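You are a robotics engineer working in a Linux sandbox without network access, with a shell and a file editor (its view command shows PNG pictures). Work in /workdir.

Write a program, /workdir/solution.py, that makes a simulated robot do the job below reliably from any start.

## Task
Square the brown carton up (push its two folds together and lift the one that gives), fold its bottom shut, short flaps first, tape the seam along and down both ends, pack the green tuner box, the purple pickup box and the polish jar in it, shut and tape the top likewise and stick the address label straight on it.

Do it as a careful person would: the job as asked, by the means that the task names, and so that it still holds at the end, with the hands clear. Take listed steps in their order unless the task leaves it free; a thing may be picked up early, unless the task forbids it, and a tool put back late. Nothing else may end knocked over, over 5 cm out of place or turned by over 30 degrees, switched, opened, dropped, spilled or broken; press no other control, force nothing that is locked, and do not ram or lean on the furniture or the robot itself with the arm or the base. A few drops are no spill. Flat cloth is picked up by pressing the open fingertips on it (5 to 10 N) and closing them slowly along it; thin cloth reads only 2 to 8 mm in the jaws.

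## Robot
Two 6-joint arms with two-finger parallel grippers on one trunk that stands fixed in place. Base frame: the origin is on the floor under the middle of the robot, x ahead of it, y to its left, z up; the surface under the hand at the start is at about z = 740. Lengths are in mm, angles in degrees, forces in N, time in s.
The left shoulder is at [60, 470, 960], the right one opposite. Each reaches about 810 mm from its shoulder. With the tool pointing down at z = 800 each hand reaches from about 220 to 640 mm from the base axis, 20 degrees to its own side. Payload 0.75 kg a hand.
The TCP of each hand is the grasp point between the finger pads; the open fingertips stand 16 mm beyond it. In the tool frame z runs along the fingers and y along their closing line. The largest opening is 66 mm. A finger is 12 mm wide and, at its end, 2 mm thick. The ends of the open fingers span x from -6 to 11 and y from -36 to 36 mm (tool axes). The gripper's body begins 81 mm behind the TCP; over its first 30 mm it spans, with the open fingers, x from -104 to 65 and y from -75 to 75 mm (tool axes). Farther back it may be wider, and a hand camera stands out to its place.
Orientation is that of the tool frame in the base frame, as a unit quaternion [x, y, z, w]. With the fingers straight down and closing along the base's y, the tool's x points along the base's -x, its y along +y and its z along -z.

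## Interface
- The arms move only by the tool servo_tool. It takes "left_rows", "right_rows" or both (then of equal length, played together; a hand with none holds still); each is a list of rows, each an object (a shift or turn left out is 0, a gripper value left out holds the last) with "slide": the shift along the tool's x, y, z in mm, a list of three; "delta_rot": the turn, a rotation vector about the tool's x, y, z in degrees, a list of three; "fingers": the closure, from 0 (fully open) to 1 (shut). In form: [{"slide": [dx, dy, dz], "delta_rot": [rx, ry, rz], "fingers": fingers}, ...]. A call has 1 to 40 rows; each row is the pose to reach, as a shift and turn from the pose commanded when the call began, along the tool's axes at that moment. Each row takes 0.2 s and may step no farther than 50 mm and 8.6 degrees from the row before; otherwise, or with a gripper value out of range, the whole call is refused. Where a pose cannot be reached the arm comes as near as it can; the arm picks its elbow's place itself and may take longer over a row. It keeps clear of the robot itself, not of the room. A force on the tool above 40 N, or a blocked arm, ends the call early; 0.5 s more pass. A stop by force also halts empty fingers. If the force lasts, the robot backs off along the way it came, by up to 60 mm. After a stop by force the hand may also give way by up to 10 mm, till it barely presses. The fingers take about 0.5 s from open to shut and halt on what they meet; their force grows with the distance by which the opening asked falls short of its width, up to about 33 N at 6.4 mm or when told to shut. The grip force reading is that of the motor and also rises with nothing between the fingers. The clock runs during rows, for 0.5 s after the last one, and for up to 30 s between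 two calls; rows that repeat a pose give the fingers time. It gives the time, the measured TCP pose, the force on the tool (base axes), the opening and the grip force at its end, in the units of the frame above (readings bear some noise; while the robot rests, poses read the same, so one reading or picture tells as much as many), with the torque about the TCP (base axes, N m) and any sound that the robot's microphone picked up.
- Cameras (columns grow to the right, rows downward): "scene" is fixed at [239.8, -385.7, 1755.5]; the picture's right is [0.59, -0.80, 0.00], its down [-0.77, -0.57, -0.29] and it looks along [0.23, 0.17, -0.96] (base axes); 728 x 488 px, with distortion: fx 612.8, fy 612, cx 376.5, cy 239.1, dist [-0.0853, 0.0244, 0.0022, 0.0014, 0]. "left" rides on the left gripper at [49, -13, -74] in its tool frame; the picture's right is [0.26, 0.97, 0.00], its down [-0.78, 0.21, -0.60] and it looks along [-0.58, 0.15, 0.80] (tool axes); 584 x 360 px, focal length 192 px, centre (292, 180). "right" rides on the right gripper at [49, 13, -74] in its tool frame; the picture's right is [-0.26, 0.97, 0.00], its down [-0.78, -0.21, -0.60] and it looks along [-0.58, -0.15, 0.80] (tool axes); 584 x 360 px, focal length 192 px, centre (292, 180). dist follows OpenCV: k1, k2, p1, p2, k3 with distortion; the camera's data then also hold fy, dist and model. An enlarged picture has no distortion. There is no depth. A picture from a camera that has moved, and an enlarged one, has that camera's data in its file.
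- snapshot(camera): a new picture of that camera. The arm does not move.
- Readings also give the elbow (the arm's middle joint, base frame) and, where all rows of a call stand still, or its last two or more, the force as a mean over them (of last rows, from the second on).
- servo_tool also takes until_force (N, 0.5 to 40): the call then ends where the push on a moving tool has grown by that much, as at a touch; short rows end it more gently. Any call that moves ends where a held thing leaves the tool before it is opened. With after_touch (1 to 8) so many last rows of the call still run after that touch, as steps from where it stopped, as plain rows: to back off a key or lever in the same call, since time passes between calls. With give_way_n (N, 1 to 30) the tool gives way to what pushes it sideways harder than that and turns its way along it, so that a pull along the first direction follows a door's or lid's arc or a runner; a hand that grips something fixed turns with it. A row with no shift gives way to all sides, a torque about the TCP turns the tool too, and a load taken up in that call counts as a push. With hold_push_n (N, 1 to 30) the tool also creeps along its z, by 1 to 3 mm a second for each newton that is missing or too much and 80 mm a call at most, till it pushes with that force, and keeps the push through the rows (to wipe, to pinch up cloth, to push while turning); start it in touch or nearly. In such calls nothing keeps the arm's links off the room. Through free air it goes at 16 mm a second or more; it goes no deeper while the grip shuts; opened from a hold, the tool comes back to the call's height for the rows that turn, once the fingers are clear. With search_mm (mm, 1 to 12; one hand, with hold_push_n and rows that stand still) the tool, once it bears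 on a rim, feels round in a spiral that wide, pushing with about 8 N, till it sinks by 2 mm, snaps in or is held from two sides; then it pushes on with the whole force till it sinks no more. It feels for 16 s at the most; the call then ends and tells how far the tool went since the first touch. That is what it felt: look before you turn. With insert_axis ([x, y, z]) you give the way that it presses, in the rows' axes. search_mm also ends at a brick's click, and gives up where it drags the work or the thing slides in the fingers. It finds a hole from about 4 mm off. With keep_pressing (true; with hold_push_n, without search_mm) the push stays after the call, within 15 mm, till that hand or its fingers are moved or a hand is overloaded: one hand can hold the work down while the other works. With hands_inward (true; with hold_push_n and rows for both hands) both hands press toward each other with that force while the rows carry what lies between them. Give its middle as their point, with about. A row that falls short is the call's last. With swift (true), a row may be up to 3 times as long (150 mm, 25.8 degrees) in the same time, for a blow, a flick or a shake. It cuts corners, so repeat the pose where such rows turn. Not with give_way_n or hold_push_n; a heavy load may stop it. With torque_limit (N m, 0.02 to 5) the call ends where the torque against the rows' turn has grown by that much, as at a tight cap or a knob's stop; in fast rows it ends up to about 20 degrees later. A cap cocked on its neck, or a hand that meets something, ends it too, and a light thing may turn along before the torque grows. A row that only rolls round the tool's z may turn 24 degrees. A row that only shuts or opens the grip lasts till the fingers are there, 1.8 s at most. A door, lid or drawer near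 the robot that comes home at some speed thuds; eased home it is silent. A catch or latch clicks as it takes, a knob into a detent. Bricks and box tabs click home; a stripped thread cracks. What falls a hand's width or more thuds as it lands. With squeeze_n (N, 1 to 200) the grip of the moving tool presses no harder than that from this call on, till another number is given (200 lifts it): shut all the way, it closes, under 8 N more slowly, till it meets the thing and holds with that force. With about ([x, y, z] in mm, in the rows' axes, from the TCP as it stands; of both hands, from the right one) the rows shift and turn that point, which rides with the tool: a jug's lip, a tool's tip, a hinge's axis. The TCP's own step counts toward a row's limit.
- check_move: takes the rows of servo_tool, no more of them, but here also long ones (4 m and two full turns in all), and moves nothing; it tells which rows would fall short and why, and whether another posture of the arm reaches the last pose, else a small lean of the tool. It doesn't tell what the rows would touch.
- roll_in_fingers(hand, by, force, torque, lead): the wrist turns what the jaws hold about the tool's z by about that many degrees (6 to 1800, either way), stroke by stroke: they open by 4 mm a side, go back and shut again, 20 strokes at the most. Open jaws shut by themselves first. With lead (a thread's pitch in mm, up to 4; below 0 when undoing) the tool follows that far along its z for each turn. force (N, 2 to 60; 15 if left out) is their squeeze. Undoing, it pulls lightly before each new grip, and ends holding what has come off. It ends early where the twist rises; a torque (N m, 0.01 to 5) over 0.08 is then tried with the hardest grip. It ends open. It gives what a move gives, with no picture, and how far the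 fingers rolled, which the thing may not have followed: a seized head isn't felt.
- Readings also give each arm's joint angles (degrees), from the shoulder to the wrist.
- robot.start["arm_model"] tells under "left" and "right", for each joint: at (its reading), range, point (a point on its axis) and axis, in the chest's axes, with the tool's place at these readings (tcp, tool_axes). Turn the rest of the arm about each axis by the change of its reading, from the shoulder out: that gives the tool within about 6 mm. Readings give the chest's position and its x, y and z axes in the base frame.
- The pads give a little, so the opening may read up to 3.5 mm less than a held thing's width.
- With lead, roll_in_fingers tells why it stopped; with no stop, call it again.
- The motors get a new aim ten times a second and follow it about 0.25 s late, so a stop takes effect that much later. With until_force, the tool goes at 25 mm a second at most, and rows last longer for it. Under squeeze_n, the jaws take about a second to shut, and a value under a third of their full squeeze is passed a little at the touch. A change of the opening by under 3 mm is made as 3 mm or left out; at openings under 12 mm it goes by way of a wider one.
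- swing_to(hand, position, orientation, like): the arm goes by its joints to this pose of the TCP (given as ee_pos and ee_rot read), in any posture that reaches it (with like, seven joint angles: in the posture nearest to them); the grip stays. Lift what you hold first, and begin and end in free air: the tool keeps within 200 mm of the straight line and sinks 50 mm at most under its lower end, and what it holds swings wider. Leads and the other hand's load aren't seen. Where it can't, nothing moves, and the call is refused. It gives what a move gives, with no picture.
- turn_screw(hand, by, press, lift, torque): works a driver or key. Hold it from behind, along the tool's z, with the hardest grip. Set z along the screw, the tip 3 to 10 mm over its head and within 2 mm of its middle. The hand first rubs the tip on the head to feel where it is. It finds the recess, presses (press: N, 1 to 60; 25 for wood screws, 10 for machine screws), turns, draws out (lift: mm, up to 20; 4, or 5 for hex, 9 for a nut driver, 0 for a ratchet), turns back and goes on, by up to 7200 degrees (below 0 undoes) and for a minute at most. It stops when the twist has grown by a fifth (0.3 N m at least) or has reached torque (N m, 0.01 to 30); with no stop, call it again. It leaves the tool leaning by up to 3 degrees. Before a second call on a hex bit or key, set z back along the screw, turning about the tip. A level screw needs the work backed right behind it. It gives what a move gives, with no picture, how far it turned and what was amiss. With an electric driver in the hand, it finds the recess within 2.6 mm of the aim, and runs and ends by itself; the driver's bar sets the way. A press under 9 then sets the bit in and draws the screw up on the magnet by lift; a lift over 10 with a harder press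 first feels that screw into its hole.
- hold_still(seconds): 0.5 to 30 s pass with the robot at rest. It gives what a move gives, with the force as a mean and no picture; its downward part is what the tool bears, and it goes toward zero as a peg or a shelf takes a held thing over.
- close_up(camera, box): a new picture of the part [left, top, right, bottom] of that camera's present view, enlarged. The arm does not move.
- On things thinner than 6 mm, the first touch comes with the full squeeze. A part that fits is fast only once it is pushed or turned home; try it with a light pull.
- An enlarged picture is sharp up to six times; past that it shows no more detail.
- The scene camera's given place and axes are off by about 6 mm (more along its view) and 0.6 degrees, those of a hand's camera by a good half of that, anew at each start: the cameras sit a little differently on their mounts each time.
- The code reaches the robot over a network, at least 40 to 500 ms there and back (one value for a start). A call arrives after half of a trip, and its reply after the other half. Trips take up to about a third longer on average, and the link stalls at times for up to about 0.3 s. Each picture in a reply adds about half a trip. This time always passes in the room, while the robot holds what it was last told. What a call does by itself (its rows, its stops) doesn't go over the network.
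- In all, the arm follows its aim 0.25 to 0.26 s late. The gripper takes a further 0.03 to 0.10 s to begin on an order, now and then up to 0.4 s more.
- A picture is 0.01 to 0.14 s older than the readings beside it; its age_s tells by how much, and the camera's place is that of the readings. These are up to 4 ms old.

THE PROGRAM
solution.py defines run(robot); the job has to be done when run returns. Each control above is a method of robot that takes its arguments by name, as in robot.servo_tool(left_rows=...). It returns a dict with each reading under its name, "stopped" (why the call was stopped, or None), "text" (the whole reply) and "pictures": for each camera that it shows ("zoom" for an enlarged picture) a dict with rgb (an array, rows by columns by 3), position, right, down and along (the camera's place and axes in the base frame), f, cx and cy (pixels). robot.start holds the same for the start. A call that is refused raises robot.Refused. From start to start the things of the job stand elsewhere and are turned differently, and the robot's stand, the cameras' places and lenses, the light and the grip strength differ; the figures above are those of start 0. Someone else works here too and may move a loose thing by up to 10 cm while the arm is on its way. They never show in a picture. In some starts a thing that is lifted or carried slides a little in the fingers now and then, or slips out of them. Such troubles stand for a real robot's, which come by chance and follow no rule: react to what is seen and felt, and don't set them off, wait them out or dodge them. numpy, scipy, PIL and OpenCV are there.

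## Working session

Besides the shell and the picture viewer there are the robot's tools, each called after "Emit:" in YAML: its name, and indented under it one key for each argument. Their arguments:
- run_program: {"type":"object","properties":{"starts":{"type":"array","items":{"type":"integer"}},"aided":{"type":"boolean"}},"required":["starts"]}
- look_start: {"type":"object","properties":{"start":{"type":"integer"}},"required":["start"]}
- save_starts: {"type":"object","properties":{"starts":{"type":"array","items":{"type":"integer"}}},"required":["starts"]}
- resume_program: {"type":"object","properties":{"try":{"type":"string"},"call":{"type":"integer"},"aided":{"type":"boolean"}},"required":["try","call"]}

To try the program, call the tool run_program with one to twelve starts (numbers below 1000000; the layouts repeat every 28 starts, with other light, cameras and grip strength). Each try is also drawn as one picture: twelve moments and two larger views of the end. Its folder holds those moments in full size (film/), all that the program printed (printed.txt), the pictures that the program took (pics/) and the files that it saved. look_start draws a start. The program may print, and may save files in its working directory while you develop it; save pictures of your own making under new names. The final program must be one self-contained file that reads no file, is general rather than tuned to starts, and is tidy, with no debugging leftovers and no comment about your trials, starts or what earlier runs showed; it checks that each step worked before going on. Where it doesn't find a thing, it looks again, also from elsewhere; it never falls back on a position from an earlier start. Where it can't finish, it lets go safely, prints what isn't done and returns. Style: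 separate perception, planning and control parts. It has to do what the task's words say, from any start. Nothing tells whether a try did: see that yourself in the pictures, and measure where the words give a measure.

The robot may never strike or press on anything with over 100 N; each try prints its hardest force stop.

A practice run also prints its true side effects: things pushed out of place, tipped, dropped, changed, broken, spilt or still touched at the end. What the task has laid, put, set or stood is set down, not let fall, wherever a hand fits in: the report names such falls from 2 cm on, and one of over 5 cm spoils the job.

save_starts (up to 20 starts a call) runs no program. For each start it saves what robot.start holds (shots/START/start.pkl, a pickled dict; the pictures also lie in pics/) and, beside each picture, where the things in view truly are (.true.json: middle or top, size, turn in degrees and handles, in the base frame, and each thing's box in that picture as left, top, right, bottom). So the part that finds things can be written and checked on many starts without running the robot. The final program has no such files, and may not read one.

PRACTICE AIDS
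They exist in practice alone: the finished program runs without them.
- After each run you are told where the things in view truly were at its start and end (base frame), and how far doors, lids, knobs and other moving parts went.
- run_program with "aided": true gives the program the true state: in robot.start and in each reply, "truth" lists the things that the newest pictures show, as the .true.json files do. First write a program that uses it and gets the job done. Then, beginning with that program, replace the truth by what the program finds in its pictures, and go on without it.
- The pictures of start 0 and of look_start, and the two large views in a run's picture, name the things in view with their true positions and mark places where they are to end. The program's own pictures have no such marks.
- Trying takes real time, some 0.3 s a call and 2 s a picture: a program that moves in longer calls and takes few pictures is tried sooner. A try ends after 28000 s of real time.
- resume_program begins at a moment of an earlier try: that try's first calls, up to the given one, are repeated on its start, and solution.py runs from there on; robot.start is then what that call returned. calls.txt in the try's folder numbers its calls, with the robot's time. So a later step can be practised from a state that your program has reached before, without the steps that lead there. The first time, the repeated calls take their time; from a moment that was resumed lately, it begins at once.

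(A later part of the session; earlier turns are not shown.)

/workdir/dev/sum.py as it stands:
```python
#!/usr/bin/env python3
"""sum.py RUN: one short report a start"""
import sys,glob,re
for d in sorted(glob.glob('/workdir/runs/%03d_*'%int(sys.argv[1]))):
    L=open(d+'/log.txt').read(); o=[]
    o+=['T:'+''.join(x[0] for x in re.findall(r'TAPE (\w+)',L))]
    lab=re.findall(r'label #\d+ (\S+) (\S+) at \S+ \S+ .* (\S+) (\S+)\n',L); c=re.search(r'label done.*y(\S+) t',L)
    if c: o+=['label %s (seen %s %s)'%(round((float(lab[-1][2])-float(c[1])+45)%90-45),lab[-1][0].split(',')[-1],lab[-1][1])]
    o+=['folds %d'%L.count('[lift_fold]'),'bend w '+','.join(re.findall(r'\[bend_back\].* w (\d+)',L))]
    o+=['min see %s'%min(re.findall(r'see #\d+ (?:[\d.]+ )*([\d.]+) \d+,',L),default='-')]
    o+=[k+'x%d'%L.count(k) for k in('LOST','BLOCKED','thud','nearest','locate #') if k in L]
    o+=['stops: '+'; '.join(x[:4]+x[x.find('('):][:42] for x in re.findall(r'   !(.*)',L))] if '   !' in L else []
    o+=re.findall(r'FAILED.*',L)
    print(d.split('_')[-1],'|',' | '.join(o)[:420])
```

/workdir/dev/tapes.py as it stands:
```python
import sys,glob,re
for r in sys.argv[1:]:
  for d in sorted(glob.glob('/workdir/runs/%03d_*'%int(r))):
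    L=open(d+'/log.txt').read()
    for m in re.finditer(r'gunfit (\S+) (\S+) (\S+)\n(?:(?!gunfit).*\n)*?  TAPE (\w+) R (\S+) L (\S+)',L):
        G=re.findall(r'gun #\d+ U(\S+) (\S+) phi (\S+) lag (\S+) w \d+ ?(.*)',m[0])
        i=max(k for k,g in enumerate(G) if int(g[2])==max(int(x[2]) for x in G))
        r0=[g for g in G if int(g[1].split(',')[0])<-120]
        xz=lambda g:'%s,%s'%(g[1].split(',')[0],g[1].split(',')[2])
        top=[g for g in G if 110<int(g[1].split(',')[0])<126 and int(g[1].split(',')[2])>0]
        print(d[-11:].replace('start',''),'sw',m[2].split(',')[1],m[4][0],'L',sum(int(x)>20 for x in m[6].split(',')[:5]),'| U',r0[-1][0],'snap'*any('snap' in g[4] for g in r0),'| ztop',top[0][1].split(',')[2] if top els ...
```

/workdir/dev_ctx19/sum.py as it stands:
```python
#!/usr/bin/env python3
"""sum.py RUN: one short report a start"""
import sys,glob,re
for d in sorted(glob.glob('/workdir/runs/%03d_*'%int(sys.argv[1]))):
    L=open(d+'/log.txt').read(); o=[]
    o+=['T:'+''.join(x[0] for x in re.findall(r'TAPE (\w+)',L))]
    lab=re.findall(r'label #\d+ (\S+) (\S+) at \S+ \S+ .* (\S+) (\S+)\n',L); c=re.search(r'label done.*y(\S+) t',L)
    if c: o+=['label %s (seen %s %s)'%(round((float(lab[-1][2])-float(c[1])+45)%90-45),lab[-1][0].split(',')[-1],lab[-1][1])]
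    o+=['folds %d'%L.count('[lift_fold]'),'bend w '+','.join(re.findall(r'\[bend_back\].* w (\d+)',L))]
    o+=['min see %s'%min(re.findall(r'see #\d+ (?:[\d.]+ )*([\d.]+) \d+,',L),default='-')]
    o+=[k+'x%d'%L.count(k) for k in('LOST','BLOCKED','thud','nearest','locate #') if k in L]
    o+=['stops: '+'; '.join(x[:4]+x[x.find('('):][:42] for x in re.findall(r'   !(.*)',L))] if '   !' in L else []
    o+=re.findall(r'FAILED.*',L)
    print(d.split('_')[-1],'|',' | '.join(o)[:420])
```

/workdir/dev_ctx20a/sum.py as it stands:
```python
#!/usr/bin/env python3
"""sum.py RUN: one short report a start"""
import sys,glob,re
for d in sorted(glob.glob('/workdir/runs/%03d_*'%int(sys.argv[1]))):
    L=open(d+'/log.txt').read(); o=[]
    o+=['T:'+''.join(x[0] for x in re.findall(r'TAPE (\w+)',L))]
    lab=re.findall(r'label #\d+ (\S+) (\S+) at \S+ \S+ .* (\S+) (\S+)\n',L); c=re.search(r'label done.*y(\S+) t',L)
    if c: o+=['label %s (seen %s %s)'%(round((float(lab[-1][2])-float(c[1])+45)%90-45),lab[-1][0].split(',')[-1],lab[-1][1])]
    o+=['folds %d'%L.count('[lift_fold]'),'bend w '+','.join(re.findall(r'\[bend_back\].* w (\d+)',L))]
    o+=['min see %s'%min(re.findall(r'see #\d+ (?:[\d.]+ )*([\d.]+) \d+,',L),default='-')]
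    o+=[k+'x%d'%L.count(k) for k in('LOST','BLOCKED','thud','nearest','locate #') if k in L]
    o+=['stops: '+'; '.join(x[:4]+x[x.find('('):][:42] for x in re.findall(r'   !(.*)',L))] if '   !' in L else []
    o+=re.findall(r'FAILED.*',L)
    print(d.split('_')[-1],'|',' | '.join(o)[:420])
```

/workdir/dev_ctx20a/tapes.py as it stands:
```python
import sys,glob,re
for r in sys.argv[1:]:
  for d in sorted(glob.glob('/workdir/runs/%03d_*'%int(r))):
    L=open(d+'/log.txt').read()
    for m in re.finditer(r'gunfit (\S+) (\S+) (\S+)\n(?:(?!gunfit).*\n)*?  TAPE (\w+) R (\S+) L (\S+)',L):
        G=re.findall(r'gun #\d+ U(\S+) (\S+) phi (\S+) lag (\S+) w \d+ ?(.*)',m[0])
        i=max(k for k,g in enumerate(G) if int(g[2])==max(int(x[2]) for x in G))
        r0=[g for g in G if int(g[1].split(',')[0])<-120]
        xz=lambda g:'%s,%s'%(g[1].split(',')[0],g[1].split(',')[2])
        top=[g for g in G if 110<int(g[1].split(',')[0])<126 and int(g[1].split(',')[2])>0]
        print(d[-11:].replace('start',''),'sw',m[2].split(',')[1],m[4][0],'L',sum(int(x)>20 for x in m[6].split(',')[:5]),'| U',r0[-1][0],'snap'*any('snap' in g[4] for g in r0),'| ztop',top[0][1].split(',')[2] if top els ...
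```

```bash
cd /workdir; python3 dev/sum.py 099; python3 dev/tapes.py 99; ls runs | tail -15
```

```text
start16 | T:TT | label -2 (seen -2 1.00) | folds 1 | bend w 3,3 | min see 0.73
start29 | T:TT | label -3 (seen -2 1.00) | folds 1 | bend w 3,3 | min see 0.00
start30 | T:TT | label -2 (seen -2 0.97) | folds 1 | bend w 3,3 | min see 0.53
start31 | T:TT | label -2 (seen -1 1.00) | folds 1 | bend w 5,4 | min see 0.64
start35 | T:T | folds 1 | bend w 3 | min see 0.62 | BLOCKEDx5 | locate #x1 | FAILED pack #384 Trouble('the polish jar does not go into the carton') set_in:2452 < pack:2463 < run:2637
start42 | T:TT | label 1 (seen 0 1.00) | folds 1 | bend w 3,3 | min see 0.78
start43 | T:TT | label -3 (seen -3 1.00) | folds 1 | bend w 3,3 | min see 0.78
start50 | T: | folds 0 | bend w  | min see - | LOSTx1 | thudx2 | locate #x9 | stops: 69 s(left hand): the held thing left the tool; | FAILED clear_table #142 Trouble('the purple pickup box is not to be seen') look_for:1708 < see:1714 < pick:1748 < store:1795 < clear_table:1813
start54 | T:TT | label 1 (seen 1 1.00) | folds 1 | bend w 6,3 | min see 0.59
start84 | T:TT | label -3 (seen 0 1.00) | folds 1 | bend w 3,3 | min see 0.59 | stops: 506 (left hand): the force on the tool passed 
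099_16 sw -13 T L 5 | U 4  | ztop 11 | U -11 134,-17/59 133,-48/55 133,-50/44!
099_16 sw -6 T L 5 | U 4 snap | ztop 9 | U -10 135,-17/59 134,-50/55! 134,-49/44!
099_29 sw -2 T L 5 | U 4  | ztop 11 | U -6 135,-10/58 130,-49/56 130,-50/44!
099_29 sw -4 T L 5 | U 6 snap | ztop 9 | U -12 135,-16/59 134,-50/55! 135,-51/43!
099_30 sw -1 T L 5 | U 4  | ztop 11 | U -4 132,-20/60 134,-19/59 132,-51/56 132,-52/44!
099_30 sw 0 T L 5 | U 0  | ztop 11 | U -8 133,-15/59 130,-48/55! 131,-50/44!
099_31 sw -18 T L 5 | U 4  | ztop 11 | U -5 135,-17/60 134,-48/56 135,-47/44!
099_31 sw -15 T L 5 | U 8 snap | ztop 9 | U -8 135,-18/60 134,-50/56! 135,-49/44!
099_35 sw -2 T L 5 | U 0  | ztop 11 | U 1 134,-18/60 131,-51/56 132,-52/44!
099_42 sw -4 T L 5 | U 5  | ztop 8 | U -13 134,-20/59 133,-50/55 134,-48/44!
099_42 sw -10 T L 5 | U 4 snap | ztop 9 | U -5 131,-18/60 135,-19/59 133,-48/55! 134,-48/44!
099_43 sw -3 T L 5 | U 0  | ztop 11 | U -3 132,-18/60 133,-18/59 132,-51/56 132,-50/44!
099_43 sw -3 T L 5 | U 0 snap | ztop 12 | U -10 133,-18/59 130,-49/56! 131,-47/44 138,-47/37 141,-51/36 144,-56/36 141,-67/39
099_54 sw -6 T L 5 | U 4  | ztop 10 | U 1 135,-13/59 130,-50/55 131,-51/44!
099_54 sw -1 T L 5 | U 4 snap | ztop 10 | U -2 134,-14/58 131,-50/55! 132,-51/44!
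099_84 sw -4 T L 5 | U 5  | ztop 9 | U 1 133,-12/59 130,-50/56 130,-52/44!
099_84 sw -3 T L 5 | U 9 snap | ztop 11 | U -6 131,-20/60 129,-50/56! 129,-53/44!
097_start26
097_start27
097_start56
097_start6
098_start6
099_start16
099_start29
099_start30
099_start31
099_start35
099_start42
099_start43
099_start50
099_start54
099_start84
```

```bash
cd /workdir; cat dev/job.py | head -520
```

```text
OVERVIEWS = {'left': [((440, 150), -30, 65, 480), ((430, -230), -75, 48, 600), ((430, -230), -50, 45, 520, -50),
                      ((430, -230), -100, 42, 570, 40), ((430, -230), -75, 45, 520, 150), ((430, -120), -50, 65, 480, -110)],
             'right': [((430, -230), 20, 60, 520), ((430, -230), 75, 45, 520), ((430, -230), -15, 48, 480, -20),
                       ((430, -230), 40, 75, 470, -60), ((430, -230), 50, 52, 470, 140), ((440, -560), -10, 65, 480)]}
REGIONS = {'flat carton': ((430, -140), (200, 220)), 'tape gun': ((480, -570), (220, 260)), 'label feeder': ((570, 110), (220, 230)),
           'leaflet': ((690, -170), (150, 220))}
TRIES = 5
SQUEEZE = 13.0
STORE = ((10, -82), (10, 0), (10, 82))


class Job:
    """The steps of the job, and what is known between them."""

    def __init__(self, robot):
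        self.rig = Rig(robot)
        self.sight = Sight(self.rig)
        self.things = dict(things_of_the_job(), carton=Carton())
        self.fixed = [Block(pose((600, 0, 780)), (900, 2400, 100)), Block(pose((760, -150, 880)), (400, 700, 280))]
        self.held, self.taken, self.lost = dict.fromkeys(HANDS), dict.fromkeys(HANDS), None
        self.busy, self.views, self.flaws, self.on_gun = [], [], [], GUN_GRASP

    @property
    def carton(self):
        return self.things['carton']

    def blocks(self, *without):
        return self.fixed + [b for name, t in self.things.items() if t.values is not None and name not in without for b in t.blocks]

    def travel(self, hand, T, fingers=None, then=(), without=()):
        """Takes a hand round the obstacles to a pose from which it can go on through the poses in then."""
        rig, other = self.rig, HANDS[hand == 'left']
        path = [T] + route(T, then, 60, 15)
        flip = int(min(ease(hand, path, 1), 12) > min(ease(hand, path, 0), 12) + 2)
        qs = postures(hand, T) or postures(hand, shifted(T, 60 * direction(bearing(hand, T[:3, 3]) + 180))) or [rig.arm[hand].want] * 2
        q, arm = nearest(hand, T, qs[flip]), rig.arm[hand]
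        blocks = self.blocks(*without) + arm_blocks(other, rig.arm[other].q)
        for attempt in range(3):
            way = way_round(hand, arm.want, q, blocks, self.held[hand], attempt)
            stop = rig.drive({hand: way}, None if fingers is None else {hand: fingers}, push={hand: np.zeros(3)})['stopped']
            if not stop and not (arm.in_step and np.linalg.norm(arm.lag) < 14):
                rig.swing(hand, q)
            if np.abs(arm.q - q).max() < 12:
                return
            arm.stay()
            if stop and 'left the tool' in stop:
                self.lost = arm.at[:3, 3]
            else:
                rig.move(hand, shifted(arm.goal, 40 * Z))
        raise Trouble('the %s arm does not get through' % hand)

    def holds(self, hand, width):
        return max(width - 6, 0.8) < self.rig.arm[hand].width < width + 4

    def carry(self, hand, thing, width, T, then):
        """Takes a held thing to a pose and tells whether it got there; else finds where it has fallen."""
        self.lost = self.rig.at(hand)[:3, 3]
        self.travel(hand, T, then=then, without=[thing.name])
        if self.holds(hand, width):
            return True
        self.release(hand, 0)
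        thing.z = SHELF if PLATFORM.distance(vec(*self.lost[:2], SHELF)) < 1 else TABLE
        self.look_for(hand, thing, self.lost[:2], 160)
        return False

    def look_at(self, hand, point, distance=330.0, turn=0.0):
        """A picture of a point, from as steeply above as the arm can."""
        blocks = self.blocks()
        options = [(looking(hand, point, bearing(hand, point) + turn + t, down, d), abs(down - 62) / 60 + abs(t) / 90 + (d - distance) / 400)
                   for t in (0, -20, 20) for down in (75, 62, 50, 40) for d in distance + vec(0, 70, 150, 250)]
        T, _ = best(options, lambda o: o[1] + strain(hand, o[:1]) + shortfall(clearance(o[:1], blocks), 40, 30), 'look')
        self.travel(hand, T)
        return self.sight.view(hand)

    def look_for(self, hand, thing, middle, reach):
        """Looks for a thing from several sides."""
        views = []
        for turn, distance in ((0, 380), (35, 420), (-35, 420), (0, 520)):
            views += [self.look_at(hand, (*middle, thing.z), distance, turn)]
            if locate(views[-1:], thing, middle, reach) or locate(views + [self.sight.view('scene')], thing, middle, reach):
                return
        raise Trouble('the %s is not to be seen' % thing.name)

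    def see(self, hand, thing):
        """Finds a thing anew; tells whether that could be done from where the hand is."""
        if locate([self.sight.view(hand)], thing, thing.values[:2], 30):
            return True
        self.look_for(hand, thing, thing.values[:2], 160)
        return False

    def survey(self):
        """Finds the things, and with them how far the arms' readings are off."""
        views, carton = [], self.things['flat carton']
        for i in range(len(OVERVIEWS['left'])):
            for hand in HANDS:
                point, *way = OVERVIEWS[hand][i]
                self.travel(hand, looking(hand, (*point, TABLE), *way), fingers=float(i not in (0, 5)))
            views += [self.sight.view(camera) for camera in HANDS + ('scene',) * (i in (0, 5))]
        open_views = views[:2] + views[-3:-1]
        carton.values, _ = search(views, carton, *REGIONS[carton.name])
        if self.sight.calibrate([carton], views, open_views, (40, 30, 24, 16, 10, 6, 4)) < 0.6:
            raise Trouble('the flat carton is not to be seen')
        regions = {name: REGIONS.get(name, ((410, 130), (220, 260))) for name in ('tape gun', 'label feeder', *ITEMS)}
        found = [self.things[name] for name, region in regions.items() if locate(views, self.things[name], *region)]
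        self.sight.calibrate([carton] + found, views, open_views, (6, 4, 3, 3))
        for name, region in regions.items():
            if self.things[name].values is None:
                self.look_for('right' if name == 'tape gun' else 'left', self.things[name], *region)
        locate_leaflet(views, self.things['leaflet'], *REGIONS['leaflet'])
        self.fixed = []
        self.things['carton'], carton.values = lying(carton.frame, 2.0), None

    def pick(self, hand, thing, options):
        """Takes up a thing that is to be packed, by one of the options, which begin with a grasp and its cost; gives that option."""
        rig = self.rig
        for _ in range(2 * TRIES):
            blocks = self.blocks(thing.name)
            before = thing.frame
            option = best(options, lambda g: pick_cost(hand, before @ g[0], blocks) + g[1], 'reach the ' + thing.name, 8)
            grasp = option[0]
            self.travel(hand, above(before @ grasp), 0, [before @ grasp])
            if not self.see(hand, thing):
                continue
            if len(thing.turns) > 1:
                thing.values[2] = heading(before[:, 0]) + wrapped(thing.values[2] - heading(before[:, 0]), 180)
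            if gap(before, thing.frame)[0] > 20 or gap(before, thing.frame)[1] > 15:
                continue
            T = thing.frame @ grasp
            if rig.lower(hand, *(above(T, height) for height in (70, 45, 22, 0))):
                self.held[hand] = apply(inv(grasp), item_points(thing.name))
                if self.lift(hand, ITEMS[thing.name][1], way_up(hand, T, self.held[hand], blocks)):
                    return option
            else:
                options = [o for o in options if gap(o[0], grasp)[1] > 12]
            rig.move(hand, above(T))
        raise Trouble('the %s could not be taken up' % thing.name)

    def lift(self, hand, width, path):
        """Shuts the fingers and lifts them; tells whether they hold a thing of this width. If not, they let go of what they have."""
        rig = self.rig
        self.taken[hand] = rig.goal(hand)
        rig.grip(hand, 1)
        if self.holds(hand, width) and not rig.move(hand, *path, mm=12)['stopped'] and self.holds(hand, width):
            return True
        if rig.arm[hand].width > 3:
            rig.move(hand, self.taken[hand], mm=12)
        self.release(hand, 0)
        return False

    def release(self, hand, closure):
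        arm = self.rig.arm[hand]
        arm.load, arm.point, self.held[hand], self.taken[hand] = [], vec(0, 0, 16), None, None
        self.rig.grip(hand, closure)
        arm.bias[:] = 0

    def put(self, hand, T, closure=0.0):
        """Sets the held thing down from above, lets go and lifts the hand."""
        rig, start = self.rig, self.rig.goal(hand)
        rig.trim(hand)
        for height, step in ((12, 20), (-2, 5)):
            if rig.arm[hand].width > 3:
                rig.move(hand, shifted(T, height * Z), mm=step)
        self.release(hand, closure)
        rig.move(hand, shifted(T, max(start[2, 3] - T[2, 3], 60) * Z), mm=15)

    def store(self, thing, spot):
        """Sets a thing on the robot's platform, where both hands reach it."""
        for _ in range(TRIES):
            grasp, _ = self.pick('left', thing, grasps_of(thing.name))
            upright = pose(grasp[:3, 3], jaws_level(grasp[:3, :3]))
            turns = [t - heading(grasp[:3, 1]) for t in (90, 270)]
            turn = best(turns, lambda t: pick_cost('left', place(*spot, t, SHELF) @ upright, [POST]), 'reach the platform')
            T = place(*spot, turn, SHELF) @ upright
            if self.carry('left', thing, ITEMS[thing.name][1], shifted(T, 60 * Z), [T]):
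                self.put('left', T)
                thing.values, thing.z = vec(*spot, turn), SHELF
                return
        raise Trouble('the %s keeps slipping' % thing.name)

    def clear_table(self):
        """Makes room for the carton: the things that are to be packed wait on the platform."""
        waiting = list(ITEMS)
        for spot in STORE:
            room = {name: min(pick_cost('left', self.things[name].frame @ g, self.blocks(name)) + cost for g, cost in grasps_of(name))
                    for name in waiting}
            waiting.sort(key=room.get)
            self.store(self.things[waiting.pop(0)], spot)

    def face(self, hand, azimuth, down, avoid=()):
        """Takes a hand to where its camera sees the carton, as nearly along this way as there is room."""
        middle, blocks = self.carton.frame[:3, 3], self.blocks() + list(avoid)
        options = [(looking(hand, middle, azimuth + a, down + b, 500 + c), abs(a) / 50 + abs(b) / 30 + abs(c) / 200)
                   for a in (-30, -15, 0, 15, 30) for b in (-10, 0, 10) for c in (-120, -60, 0, 60, 120)]
        T, _ = best(options, lambda o: o[1] + strain(hand, o[:1]) + shortfall(clearance(o[:1], blocks), 60, 30), 'watch the carton')
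        self.travel(hand, T)

    def watch(self, *hands):
        """Takes hands out of the way, to where they see the carton from their own side."""
        for hand in hands:
            self.face(hand, -80 * SIDE[hand], 42)

    def see_carton(self, flaps=3.0, others=()):
        """Finds the carton anew, and tells whether it is where it was thought to be; others are what else it may be like."""
        before, free = self.carton, [h for h in HANDS if h not in self.busy]
        for attempt in range(3):
            if attempt == 1:
                self.watch(*free)
            views = [self.look_at(h, before.frame[:3, 3], 450) if attempt == 2 and h in free else self.sight.view(h) for h in HANDS]
            views += [self.sight.view('scene')]
            carton, agreement = fit_carton(views, before, flaps)
            if agreement < 0.7:
                views = [view for view in views if view.camera not in self.busy]
                guess = max((search_carton(views, c, 144, 35) for c in (before, *others)), key=lambda c: brown_area(views, c))
                carton, agreement = max((fit_carton(views, c, flaps) for c in (before, guess)), key=lambda pair: pair[1])
            if agreement > 0.55:
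                self.things['carton'], self.views = carton, views
                shift, turn = gap(carton.frame, before.frame)
                return attempt == 0 and shift < 20 and turn < 10
        raise Trouble('the carton is not to be seen')

    def follow_carton(self, *hiding):
        """Sees how far the carton has given way to the hands, which stay on it."""
        views = [self.sight.view(camera) for camera in HANDS + ('scene',)]
        for view in views:
            view.hide(hiding)
        carton, agreement = fit_carton(views, self.carton, 8.0 if self.carton.values[4:].min() < 80 else 2.0)
        if agreement > 0.6:
            self.carton.values[:4] = carton.values[:4]

    def slide(self, F, point):
        """Presses on a point of the carton and slides it to a place; tells whether it is seen there."""
        rig, here = self.rig, self.carton.base
        grasps = [pose(np.add(point, 16 * Z), level(a, 90)) for a in range(0, 360, 30)]
        grasp = best(grasps, lambda g: strain('right', [above(here @ g), here @ g, F @ g]), 'slide the carton')
        self.watch('left')
        self.travel('right', above(here @ grasp), 0, [here @ grasp])
        if self.see_carton():
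            rig.move('right', shifted(here @ grasp, 10 * Z), mm=20)
            rig.touch('right', -Z, 24, 3)
            height = rig.goal('right')[2, 3] - (here @ grasp)[2, 3]
            press = -(3 if self.carton.z == Carton.LYING else 8) * Z
            rig.move('right', shifted(here @ grasp, height * Z), push=press)
            rig.move('right', shifted(F @ grasp, height * Z), mm=8, deg=2)
            rig.move('right', shifted(F @ grasp, height * Z), push=press + 2.5 * unit((F - here)[:3, 3] + 1e-6))
            rig.move('right', shifted(F @ grasp, 20 * Z), above(F @ grasp), push=0 * Z)
            self.carton.values[:3] = (*F[:2, 3], heading(F[:, 0]))
            self.watch('right')
            return self.see_carton()
        return False

    def slide_flat(self):
        """Takes the flat carton to where there is room to open it."""
        for attempt in range(TRIES):
            here = self.carton.base
            F = plan_flat(here, self.blocks('carton'), 0.3 + attempt ** 2 / 2)
            if F is here or self.slide(F, (0, -WIDTH / 2, 10)):
                return

    def slide_back(self):
        """Takes the shut carton back to where both hands can work on it, if it has strayed."""
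        for _ in range(3):
            F = place(*plan_work(self.carton.z, self.blocks('carton'), self.carton.values[:2]))
            shift, turn = gap(self.carton.base, F)
            if shift < 28 and turn < 12:
                return
            self.slide(F, (0, 0, self.carton.seam[2, 3] + SURFACE - TABLE))

    def lift_fold(self, force):
        """Pushes the lying carton's folds together, lifts the right one, and bends the corners past square so that they stay."""
        rig, corner = self.rig, self.carton.values[3]
        corner = corner if corner > 7 else 2.0
        ways = squarings(self.carton.base, self.blocks('carton'))
        way, slide = best(ways, ways.get, 'square the carton', 12)
        stop = stop_pose(self.carton.base, *way)
        self.travel('left', shifted(stop, 60 * Z), 1, [stop])
        self.travel('right', notch_pose(self.carton.base, corner, -24, 70), 0)
        if not self.see_carton():
            return
        F, rise = self.carton.base, 0.0
        rig.both(shifted(stop_pose(F, *way), 12 * Z), notch_pose(F, corner, -24, 6), mm=15)
        if not rig.touch('left', -Z, 30, 6):
            raise Trouble('the left hand does not find the table')
        if corner < 7:
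            rig.touch('right', -Z, 30, 2.5, 2)
            rise = np.clip(rig.at('right')[2, 3] - notch_pose(F, corner)[2, 3] + 7.5, -6, 6)
        rig.move('right', notch_pose(F, corner, -24, rise))
        rig.move('right', notch_pose(F, corner, -14, rise), mm=6)
        rise += np.clip(rig.arm['right'].lag[2], -6, 0)
        rig.move('right', notch_pose(F, corner, -8, rise), mm=6)
        if rig.touch('right', F[:3, 1], 56, 4):
            F = F @ pose((0, (rig.at('right') - notch_pose(F, corner))[:3, 3] @ F[:3, 1], 0))

            def lift(*angles):
                return [notch_pose(F, a, np.interp(a, (4, 8, 11, 20, 90), (8, 17, 17, 8, 4)), rise + np.interp(a, (60, 90), (0, -3)))
                        for a in np.arange(*angles)]

            squeeze = np.outer(np.interp(np.arange(30), (0, 5, 12, 29), (0, force, force, 0)), F[:3, 1])
            rig.play({'right': lift(corner + 1, corner + 30.5, 1.0), 'left': [rig.goal('left')]}, push={'right': squeeze, 'left': -squeeze})
            if rig.arm['right'].lag @ F[:3, 1] > 13.5 and corner < 7:
                rig.play({'right': lift(corner + 30, corner, -2.0)})
            elif not rig.play({'right': lift(min(corner + 32, 90), 91, 2.0)})['stopped']:
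                self.bend_corners(F, slide, rise - 3)
        rig.move('right', shifted(rig.goal('right'), 70 * Z - 20 * F[:3, 1]), mm=15)
        rig.move('left', shifted(rig.goal('left'), 30 * Z + 10 * F[:3, 1]))

    def bend_corners(self, F, slide, rise):
        """Goes on from the lifted fold, past square and back."""
        rig = self.rig
        rig.move('left', shifted(rig.at('left'), 3 * Z))
        if slide:
            rig.both(*(shifted(rig.goal(h), -slide * F[:3, 1]) for h in HANDS), mm=8)
            F = F @ pose((0, -slide, 0))
        rig.play({'right': [notch_pose(F, a, 4, rise) for a in (91, 92, 92)]}, push={'right': -8 * Z})
        rig.move('left', shifted(rig.goal('left'), 12 * F[:3, 1] + 20 * Z), mm=15)
        self.things['carton'] = lying(F, 90.0)
        self.watch('left')
        rig.play({'right': [notch_pose(F, a, 4, rise) for a in np.linspace(93, OVERBENT, 16)]}, push={'right': 0 * Z})
        rig.play({'right': [notch_pose(F, a, 4, rise + 5) for a in np.linspace(OVERBENT, 84, 14)]})

    def square_up(self):
        for attempt in range(TRIES + 2):
            if self.carton.values[3] < 12:
                self.slide_flat()
            self.lift_fold(min(3 + 3 * attempt, 12))
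            self.watch('right', 'left')
            self.see_carton(others=[lying(self.carton.base, a) for a in (2, 25, 50, 70, 90)])
            if self.carton.values[3] > 62:
                return
        raise Trouble('the carton would not open')

    def stand_up(self):
        """Takes the squared carton by a short flap and stands it up, its bottom on top."""
        rig = self.rig
        for _ in range(TRIES):
            if self.carton.values[3] < 60:
                self.square_up()
            hand, (spot, grasp) = 'right', plan_tipping(self.carton.base, self.blocks('carton'))
            W = place(*spot)
            path = tipping_path(self.carton.base, W, grasp)
            self.face('left', -80, 42, [b for T in path[::3] for b in arm_blocks(hand, posture(hand, T))])
            self.travel(hand, shifted(path[0], 90 * Z), 0.3, path)
            if not self.see_carton():
                continue
            F, corner = self.carton.base, self.carton.values[3]
            lean = -(grasp[1] + 88.5) / np.tan(np.radians(corner)) * F[:3, 1]
            rig.move(hand, *(shifted(tipping_pose(F, W, 0, grasp, back), lean) for back in (60, 0)), mm=12)
            rig.grip(hand, 1)
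            if self.holds(hand, CARD):
                rig.move(hand, tipping_pose(F, W, 0, grasp), mm=6)
                rig.play({hand: [tipping_pose(F, W, a, grasp) for a in np.arange(2.5, 91, 2.5)]})
                self.things['carton'] = Carton((*spot[:2], spot[2] + 6, 82, 0, 0, 0, 0), Carton.BOTTOM_UP)
            rig.grip(hand, 0.3)
            rig.move(hand, *(path[:1] if self.carton.z == Carton.LYING else path[-2:]), mm=12)
            self.watch(hand)
            self.see_carton(others=[lying(blend(F, W, k), 80) for k in (0, 1)])
            if self.carton.z == Carton.BOTTOM_UP:
                return
        raise Trouble('the carton could not be stood up')

    def take_flap(self, hand, side, plan, start=FROM_ABOVE):
        """A hand comes from start and pinches an upright flap; plan gives the grasp and poses that are to follow. Gives the grasp."""
        rig = self.rig

        def on_it(away):
            H, angle = self.carton.hinge(side), self.carton.values[4 + SIDES.index(side)]
            return shifted(flap_pose(H, grasp, angle, angle), H[:3, :3] @ rot(X, -angle) @ (away * start))

        for _ in range(TRIES):
            grasp, then = plan()
            self.travel(hand, on_it(1), 0.3, then)
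            if not self.see_carton():
                continue
            rig.move(hand, on_it(0.7), on_it(0), mm=12)
            rig.grip(hand, 1)
            if self.holds(hand, CARD):
                self.busy.append(hand)
                return grasp
            rig.grip(hand, 0.3)
            rig.move(hand, on_it(1))
        raise Trouble('the %s flap could not be taken' % side)

    def leave_flap(self, hand, way=FROM_ABOVE):
        self.rig.grip(hand, 0.3, push={hand: 0 * Z})
        self.rig.move(hand, shifted(self.rig.goal(hand), way))
        self.busy.remove(hand)

    def take_right(self, spot, blocks=()):
        """The right hand takes the right flap and slides the carton by it to a spot, where it can fold it; gives the grasp."""
        there = standing(spot, self.carton.z)

        def moved():
            carton = Carton((*spot, *self.carton.values[3:]), self.carton.z)
            carton.values[:2] += 0.7 * (there.hinge('back') - carton.hinge('back'))[:2, 3]
            return carton

        def plan():
            grasp = best(SHORT_GRASPS, lambda g: short_fold_cost(there, g, self.blocks('carton') + list(blocks))
                         + strain('right', [flap_pose(c.hinge('right'), g, 0, 0, height=z) for c, z in ((self.carton, 135), (moved(), 62))]),
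                         'fold the right flap', 8)
            return grasp, [flap_pose(c.hinge('right'), grasp, a, a) for c, a in ((moved(), 0), (there, 48))]

        self.watch('left')
        grasp = self.take_flap('right', 'right', plan)
        self.rig.move('right', *(flap_pose(c.hinge('right'), grasp, 0, 0) for c in (self.carton, moved())), mm=6, deg=2)
        self.things['carton'] = moved()
        return grasp

    def spread(self, hand, side, grasp):
        """Bends a pinched long flap outward."""
        self.turn_flap(hand, self.carton.hinge(side), grasp, SPREADING)
        self.carton.values[4 + SIDES.index(side)] = 0

    def take_front(self):
        def plan():
            grasp = plan_front_pinch(self.carton, self.blocks('carton'))
            return grasp, [flap_pose(self.carton.hinge('front'), grasp, *row) for row in SPREADING[::2]]

        return self.take_flap('right', 'front', plan)

    def pull_square(self, there, grasp, right):
        """The left hand takes the back flap and, against the right one, pulls the corners square."""
        path = back_flap_path(there, grasp)
        self.take_flap('left', 'back', lambda: (grasp, path))
        pull = 3 * there.frame[:3, 0] * (there.z == Carton.BOTTOM_UP)
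        self.rig.both(path[0], flap_pose(there.hinge('right'), right, 0, 0), mm=5, deg=2, push={'left': pull, 'right': -pull}, loose=True)
        self.carton.values[:4] = there.values[:4]

    def move_to_work(self):
        for _ in range(TRIES):
            spot = plan_work(self.carton.z, self.blocks('carton'), self.carton.values[:2])
            shift, turn = gap(self.carton.base, place(*spot))
            if shift < 10 and turn < 4:
                return
            self.take_right(spot)
            self.leave_flap('right')
            if self.see_carton():
                return

    def turn_flap(self, hand, H, grasp, rows, **options):
        """Takes a hand on a flap through rows of flap angle, hand's turn, opening and height; with no opening it pinches."""
        return self.rig.play({hand: [flap_pose(H, grasp, *row) for row in rows]},
                             {hand: [1.0 if row[2] <= CARD else 1 - row[2] / 66 for row in rows]}, loose=True, **options)

    def fold_right(self, grasp):
        """Bends the pinched right flap in, and pushes it on so far that it stays bent."""
        H = self.carton.hinge('right')
        self.turn_flap('right', H, grasp, [(a, a, CARD, 62) for a in np.linspace(0, 48, 9)] + fold_stages(48, SHORT_FOLD), push={'right': 0 * Z})
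        self.rig.move('right', *(shifted(flap_pose(H, grasp, 90, 0, 56, 58), z * Z) for z in (0, 115)), mm=20)
        self.busy.remove('right')
        self.carton.values[6] = 50

    def press_down(self, hand, T, force, most, aside=0 * Z):
        """Takes a hand down to a pose against the flaps' spring, pushing as hard as it takes, and then also aside."""
        rig, arm, more = self.rig, self.rig.arm[hand], 0.0
        rig.move(hand, T, mm=7, push=-force * Z, loose=True)
        while arm.lag[2] < -3.5 and force + more < most:
            more = min(more + 1 - arm.lag[2] / 5, most - force)
            rig.move(hand, T, push=more * aside - (force + more) * Z, loose=True)

    def ease_off(self, hand):
        """Lessens a hand's push where a flap has given way under it."""
        arm = self.rig.arm[hand]
        if arm.lag[2] > 5:
            self.rig.move(hand, arm.goal, push=min(arm.push[2] + arm.lag[2] / 2.5, -3) * Z)

    def pin_right(self, pin):
        """The right hand holds the right flap down, which also keeps the corners square."""
        self.ease_off('left')
        path = pin_path(self.carton, pin)
        self.travel('right', shifted(path[0], 25 * Z), 1, path)
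        self.busy.append('right')
        self.follow_carton()
        path = pin_path(self.carton, pin)
        self.rig.move('right', *path[:2], mm=15, push=0 * Z)
        self.press_down('right', path[2], 7, 20)
        self.carton.values[6] = 100
        self.follow_carton()

    def fold_left(self, grasp):
        """The left hand's inner finger bends the left flap in by its top, then pushes it down near its hinge."""
        rig = self.rig
        self.leave_flap('left')
        self.busy.append('left')
        self.travel('left', shifted(left_push(self.carton.hinge('back'), grasp, -20, 62, 66), 50 * Z), 0, back_flap_path(self.carton, grasp)[1:])
        self.follow_carton()
        H, self.carton.values[4] = self.carton.hinge('back'), 100
        for radius, opening, angles in ((62, 66, np.arange(-20, 66, 5.0)), (39, 40, np.arange(15, 101, 5.0))):
            rig.move('left', left_push(H, grasp, angles[0], 62, 66), mm=15, push=0 * Z)
            rig.move('left', left_push(H, grasp, angles[0], radius, opening), mm=10, fingers=1 - opening / 66)
            forces = [H[:3, :3] @ ry(-a) @ X * -0.7 * crease_torque(a, WIDTH) / radius for a in angles]
            rig.play({'left': [left_push(H, grasp, a, radius, opening) for a in angles]}, push={'left': forces})
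        self.press_down('left', left_push(H, grasp, 100), 7.5, 21, self.carton.frame[:3, :3] @ vec(-0.5, -0.4, 0))
        if rig.arm['left'].push[2] < -11:
            rig.move('left', left_push(H, grasp, 100), push=-9 * Z)
        self.ease_off('left')

    def bend_back(self, grasp):
        """The left hand levers the back flap over the short ones, and pinches its foot; gives the hinge that it went by."""
        rig = self.rig
        for attempt in range(3):
            self.ease_off('left')
            H = self.carton.hinge('back') @ pose(4 * attempt * Z)
            rig.play({'left': [lever_pose(H, grasp, turn) for turn in (0, 0, *np.linspace(0, LEVERED, 5))]}, {'left': 1 - 22 / 66},
                     push={'left': min(rig.arm['left'].push[2], -6) * Z}, loose=True)
            rig.play({'left': [low_pinch(H, grasp, a) for a in (LEVERED, LEVERED, *np.linspace(LEVERED, PINCH_FOLD, 7))]}, {'left': 1},
                     push={'left': -4 * Z}, loose=True)
            if rig.arm['left'].width < 6:
                return H
            rig.move('left', lever_pose(H, grasp, LEVERED), fingers=1 - 22 / 66, loose=True)
            rig.move('left', lever_pose(H, grasp, 0), loose=True)
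            self.follow_carton()
        raise Trouble('the back flap does not bend')

    def take_over(self, grasp):
        """The right hand pinches the half bent back flap; gives its hinge."""
        rig = self.rig
        self.carton.values[4:] = 92, 0, 92, 50
        for _ in range(3):
            rig.move('right', high_pinch(self.carton.hinge('back'), grasp, 50, 50) @ pose((0, 0, -55)), fingers=0.35)
            self.follow_carton()
```

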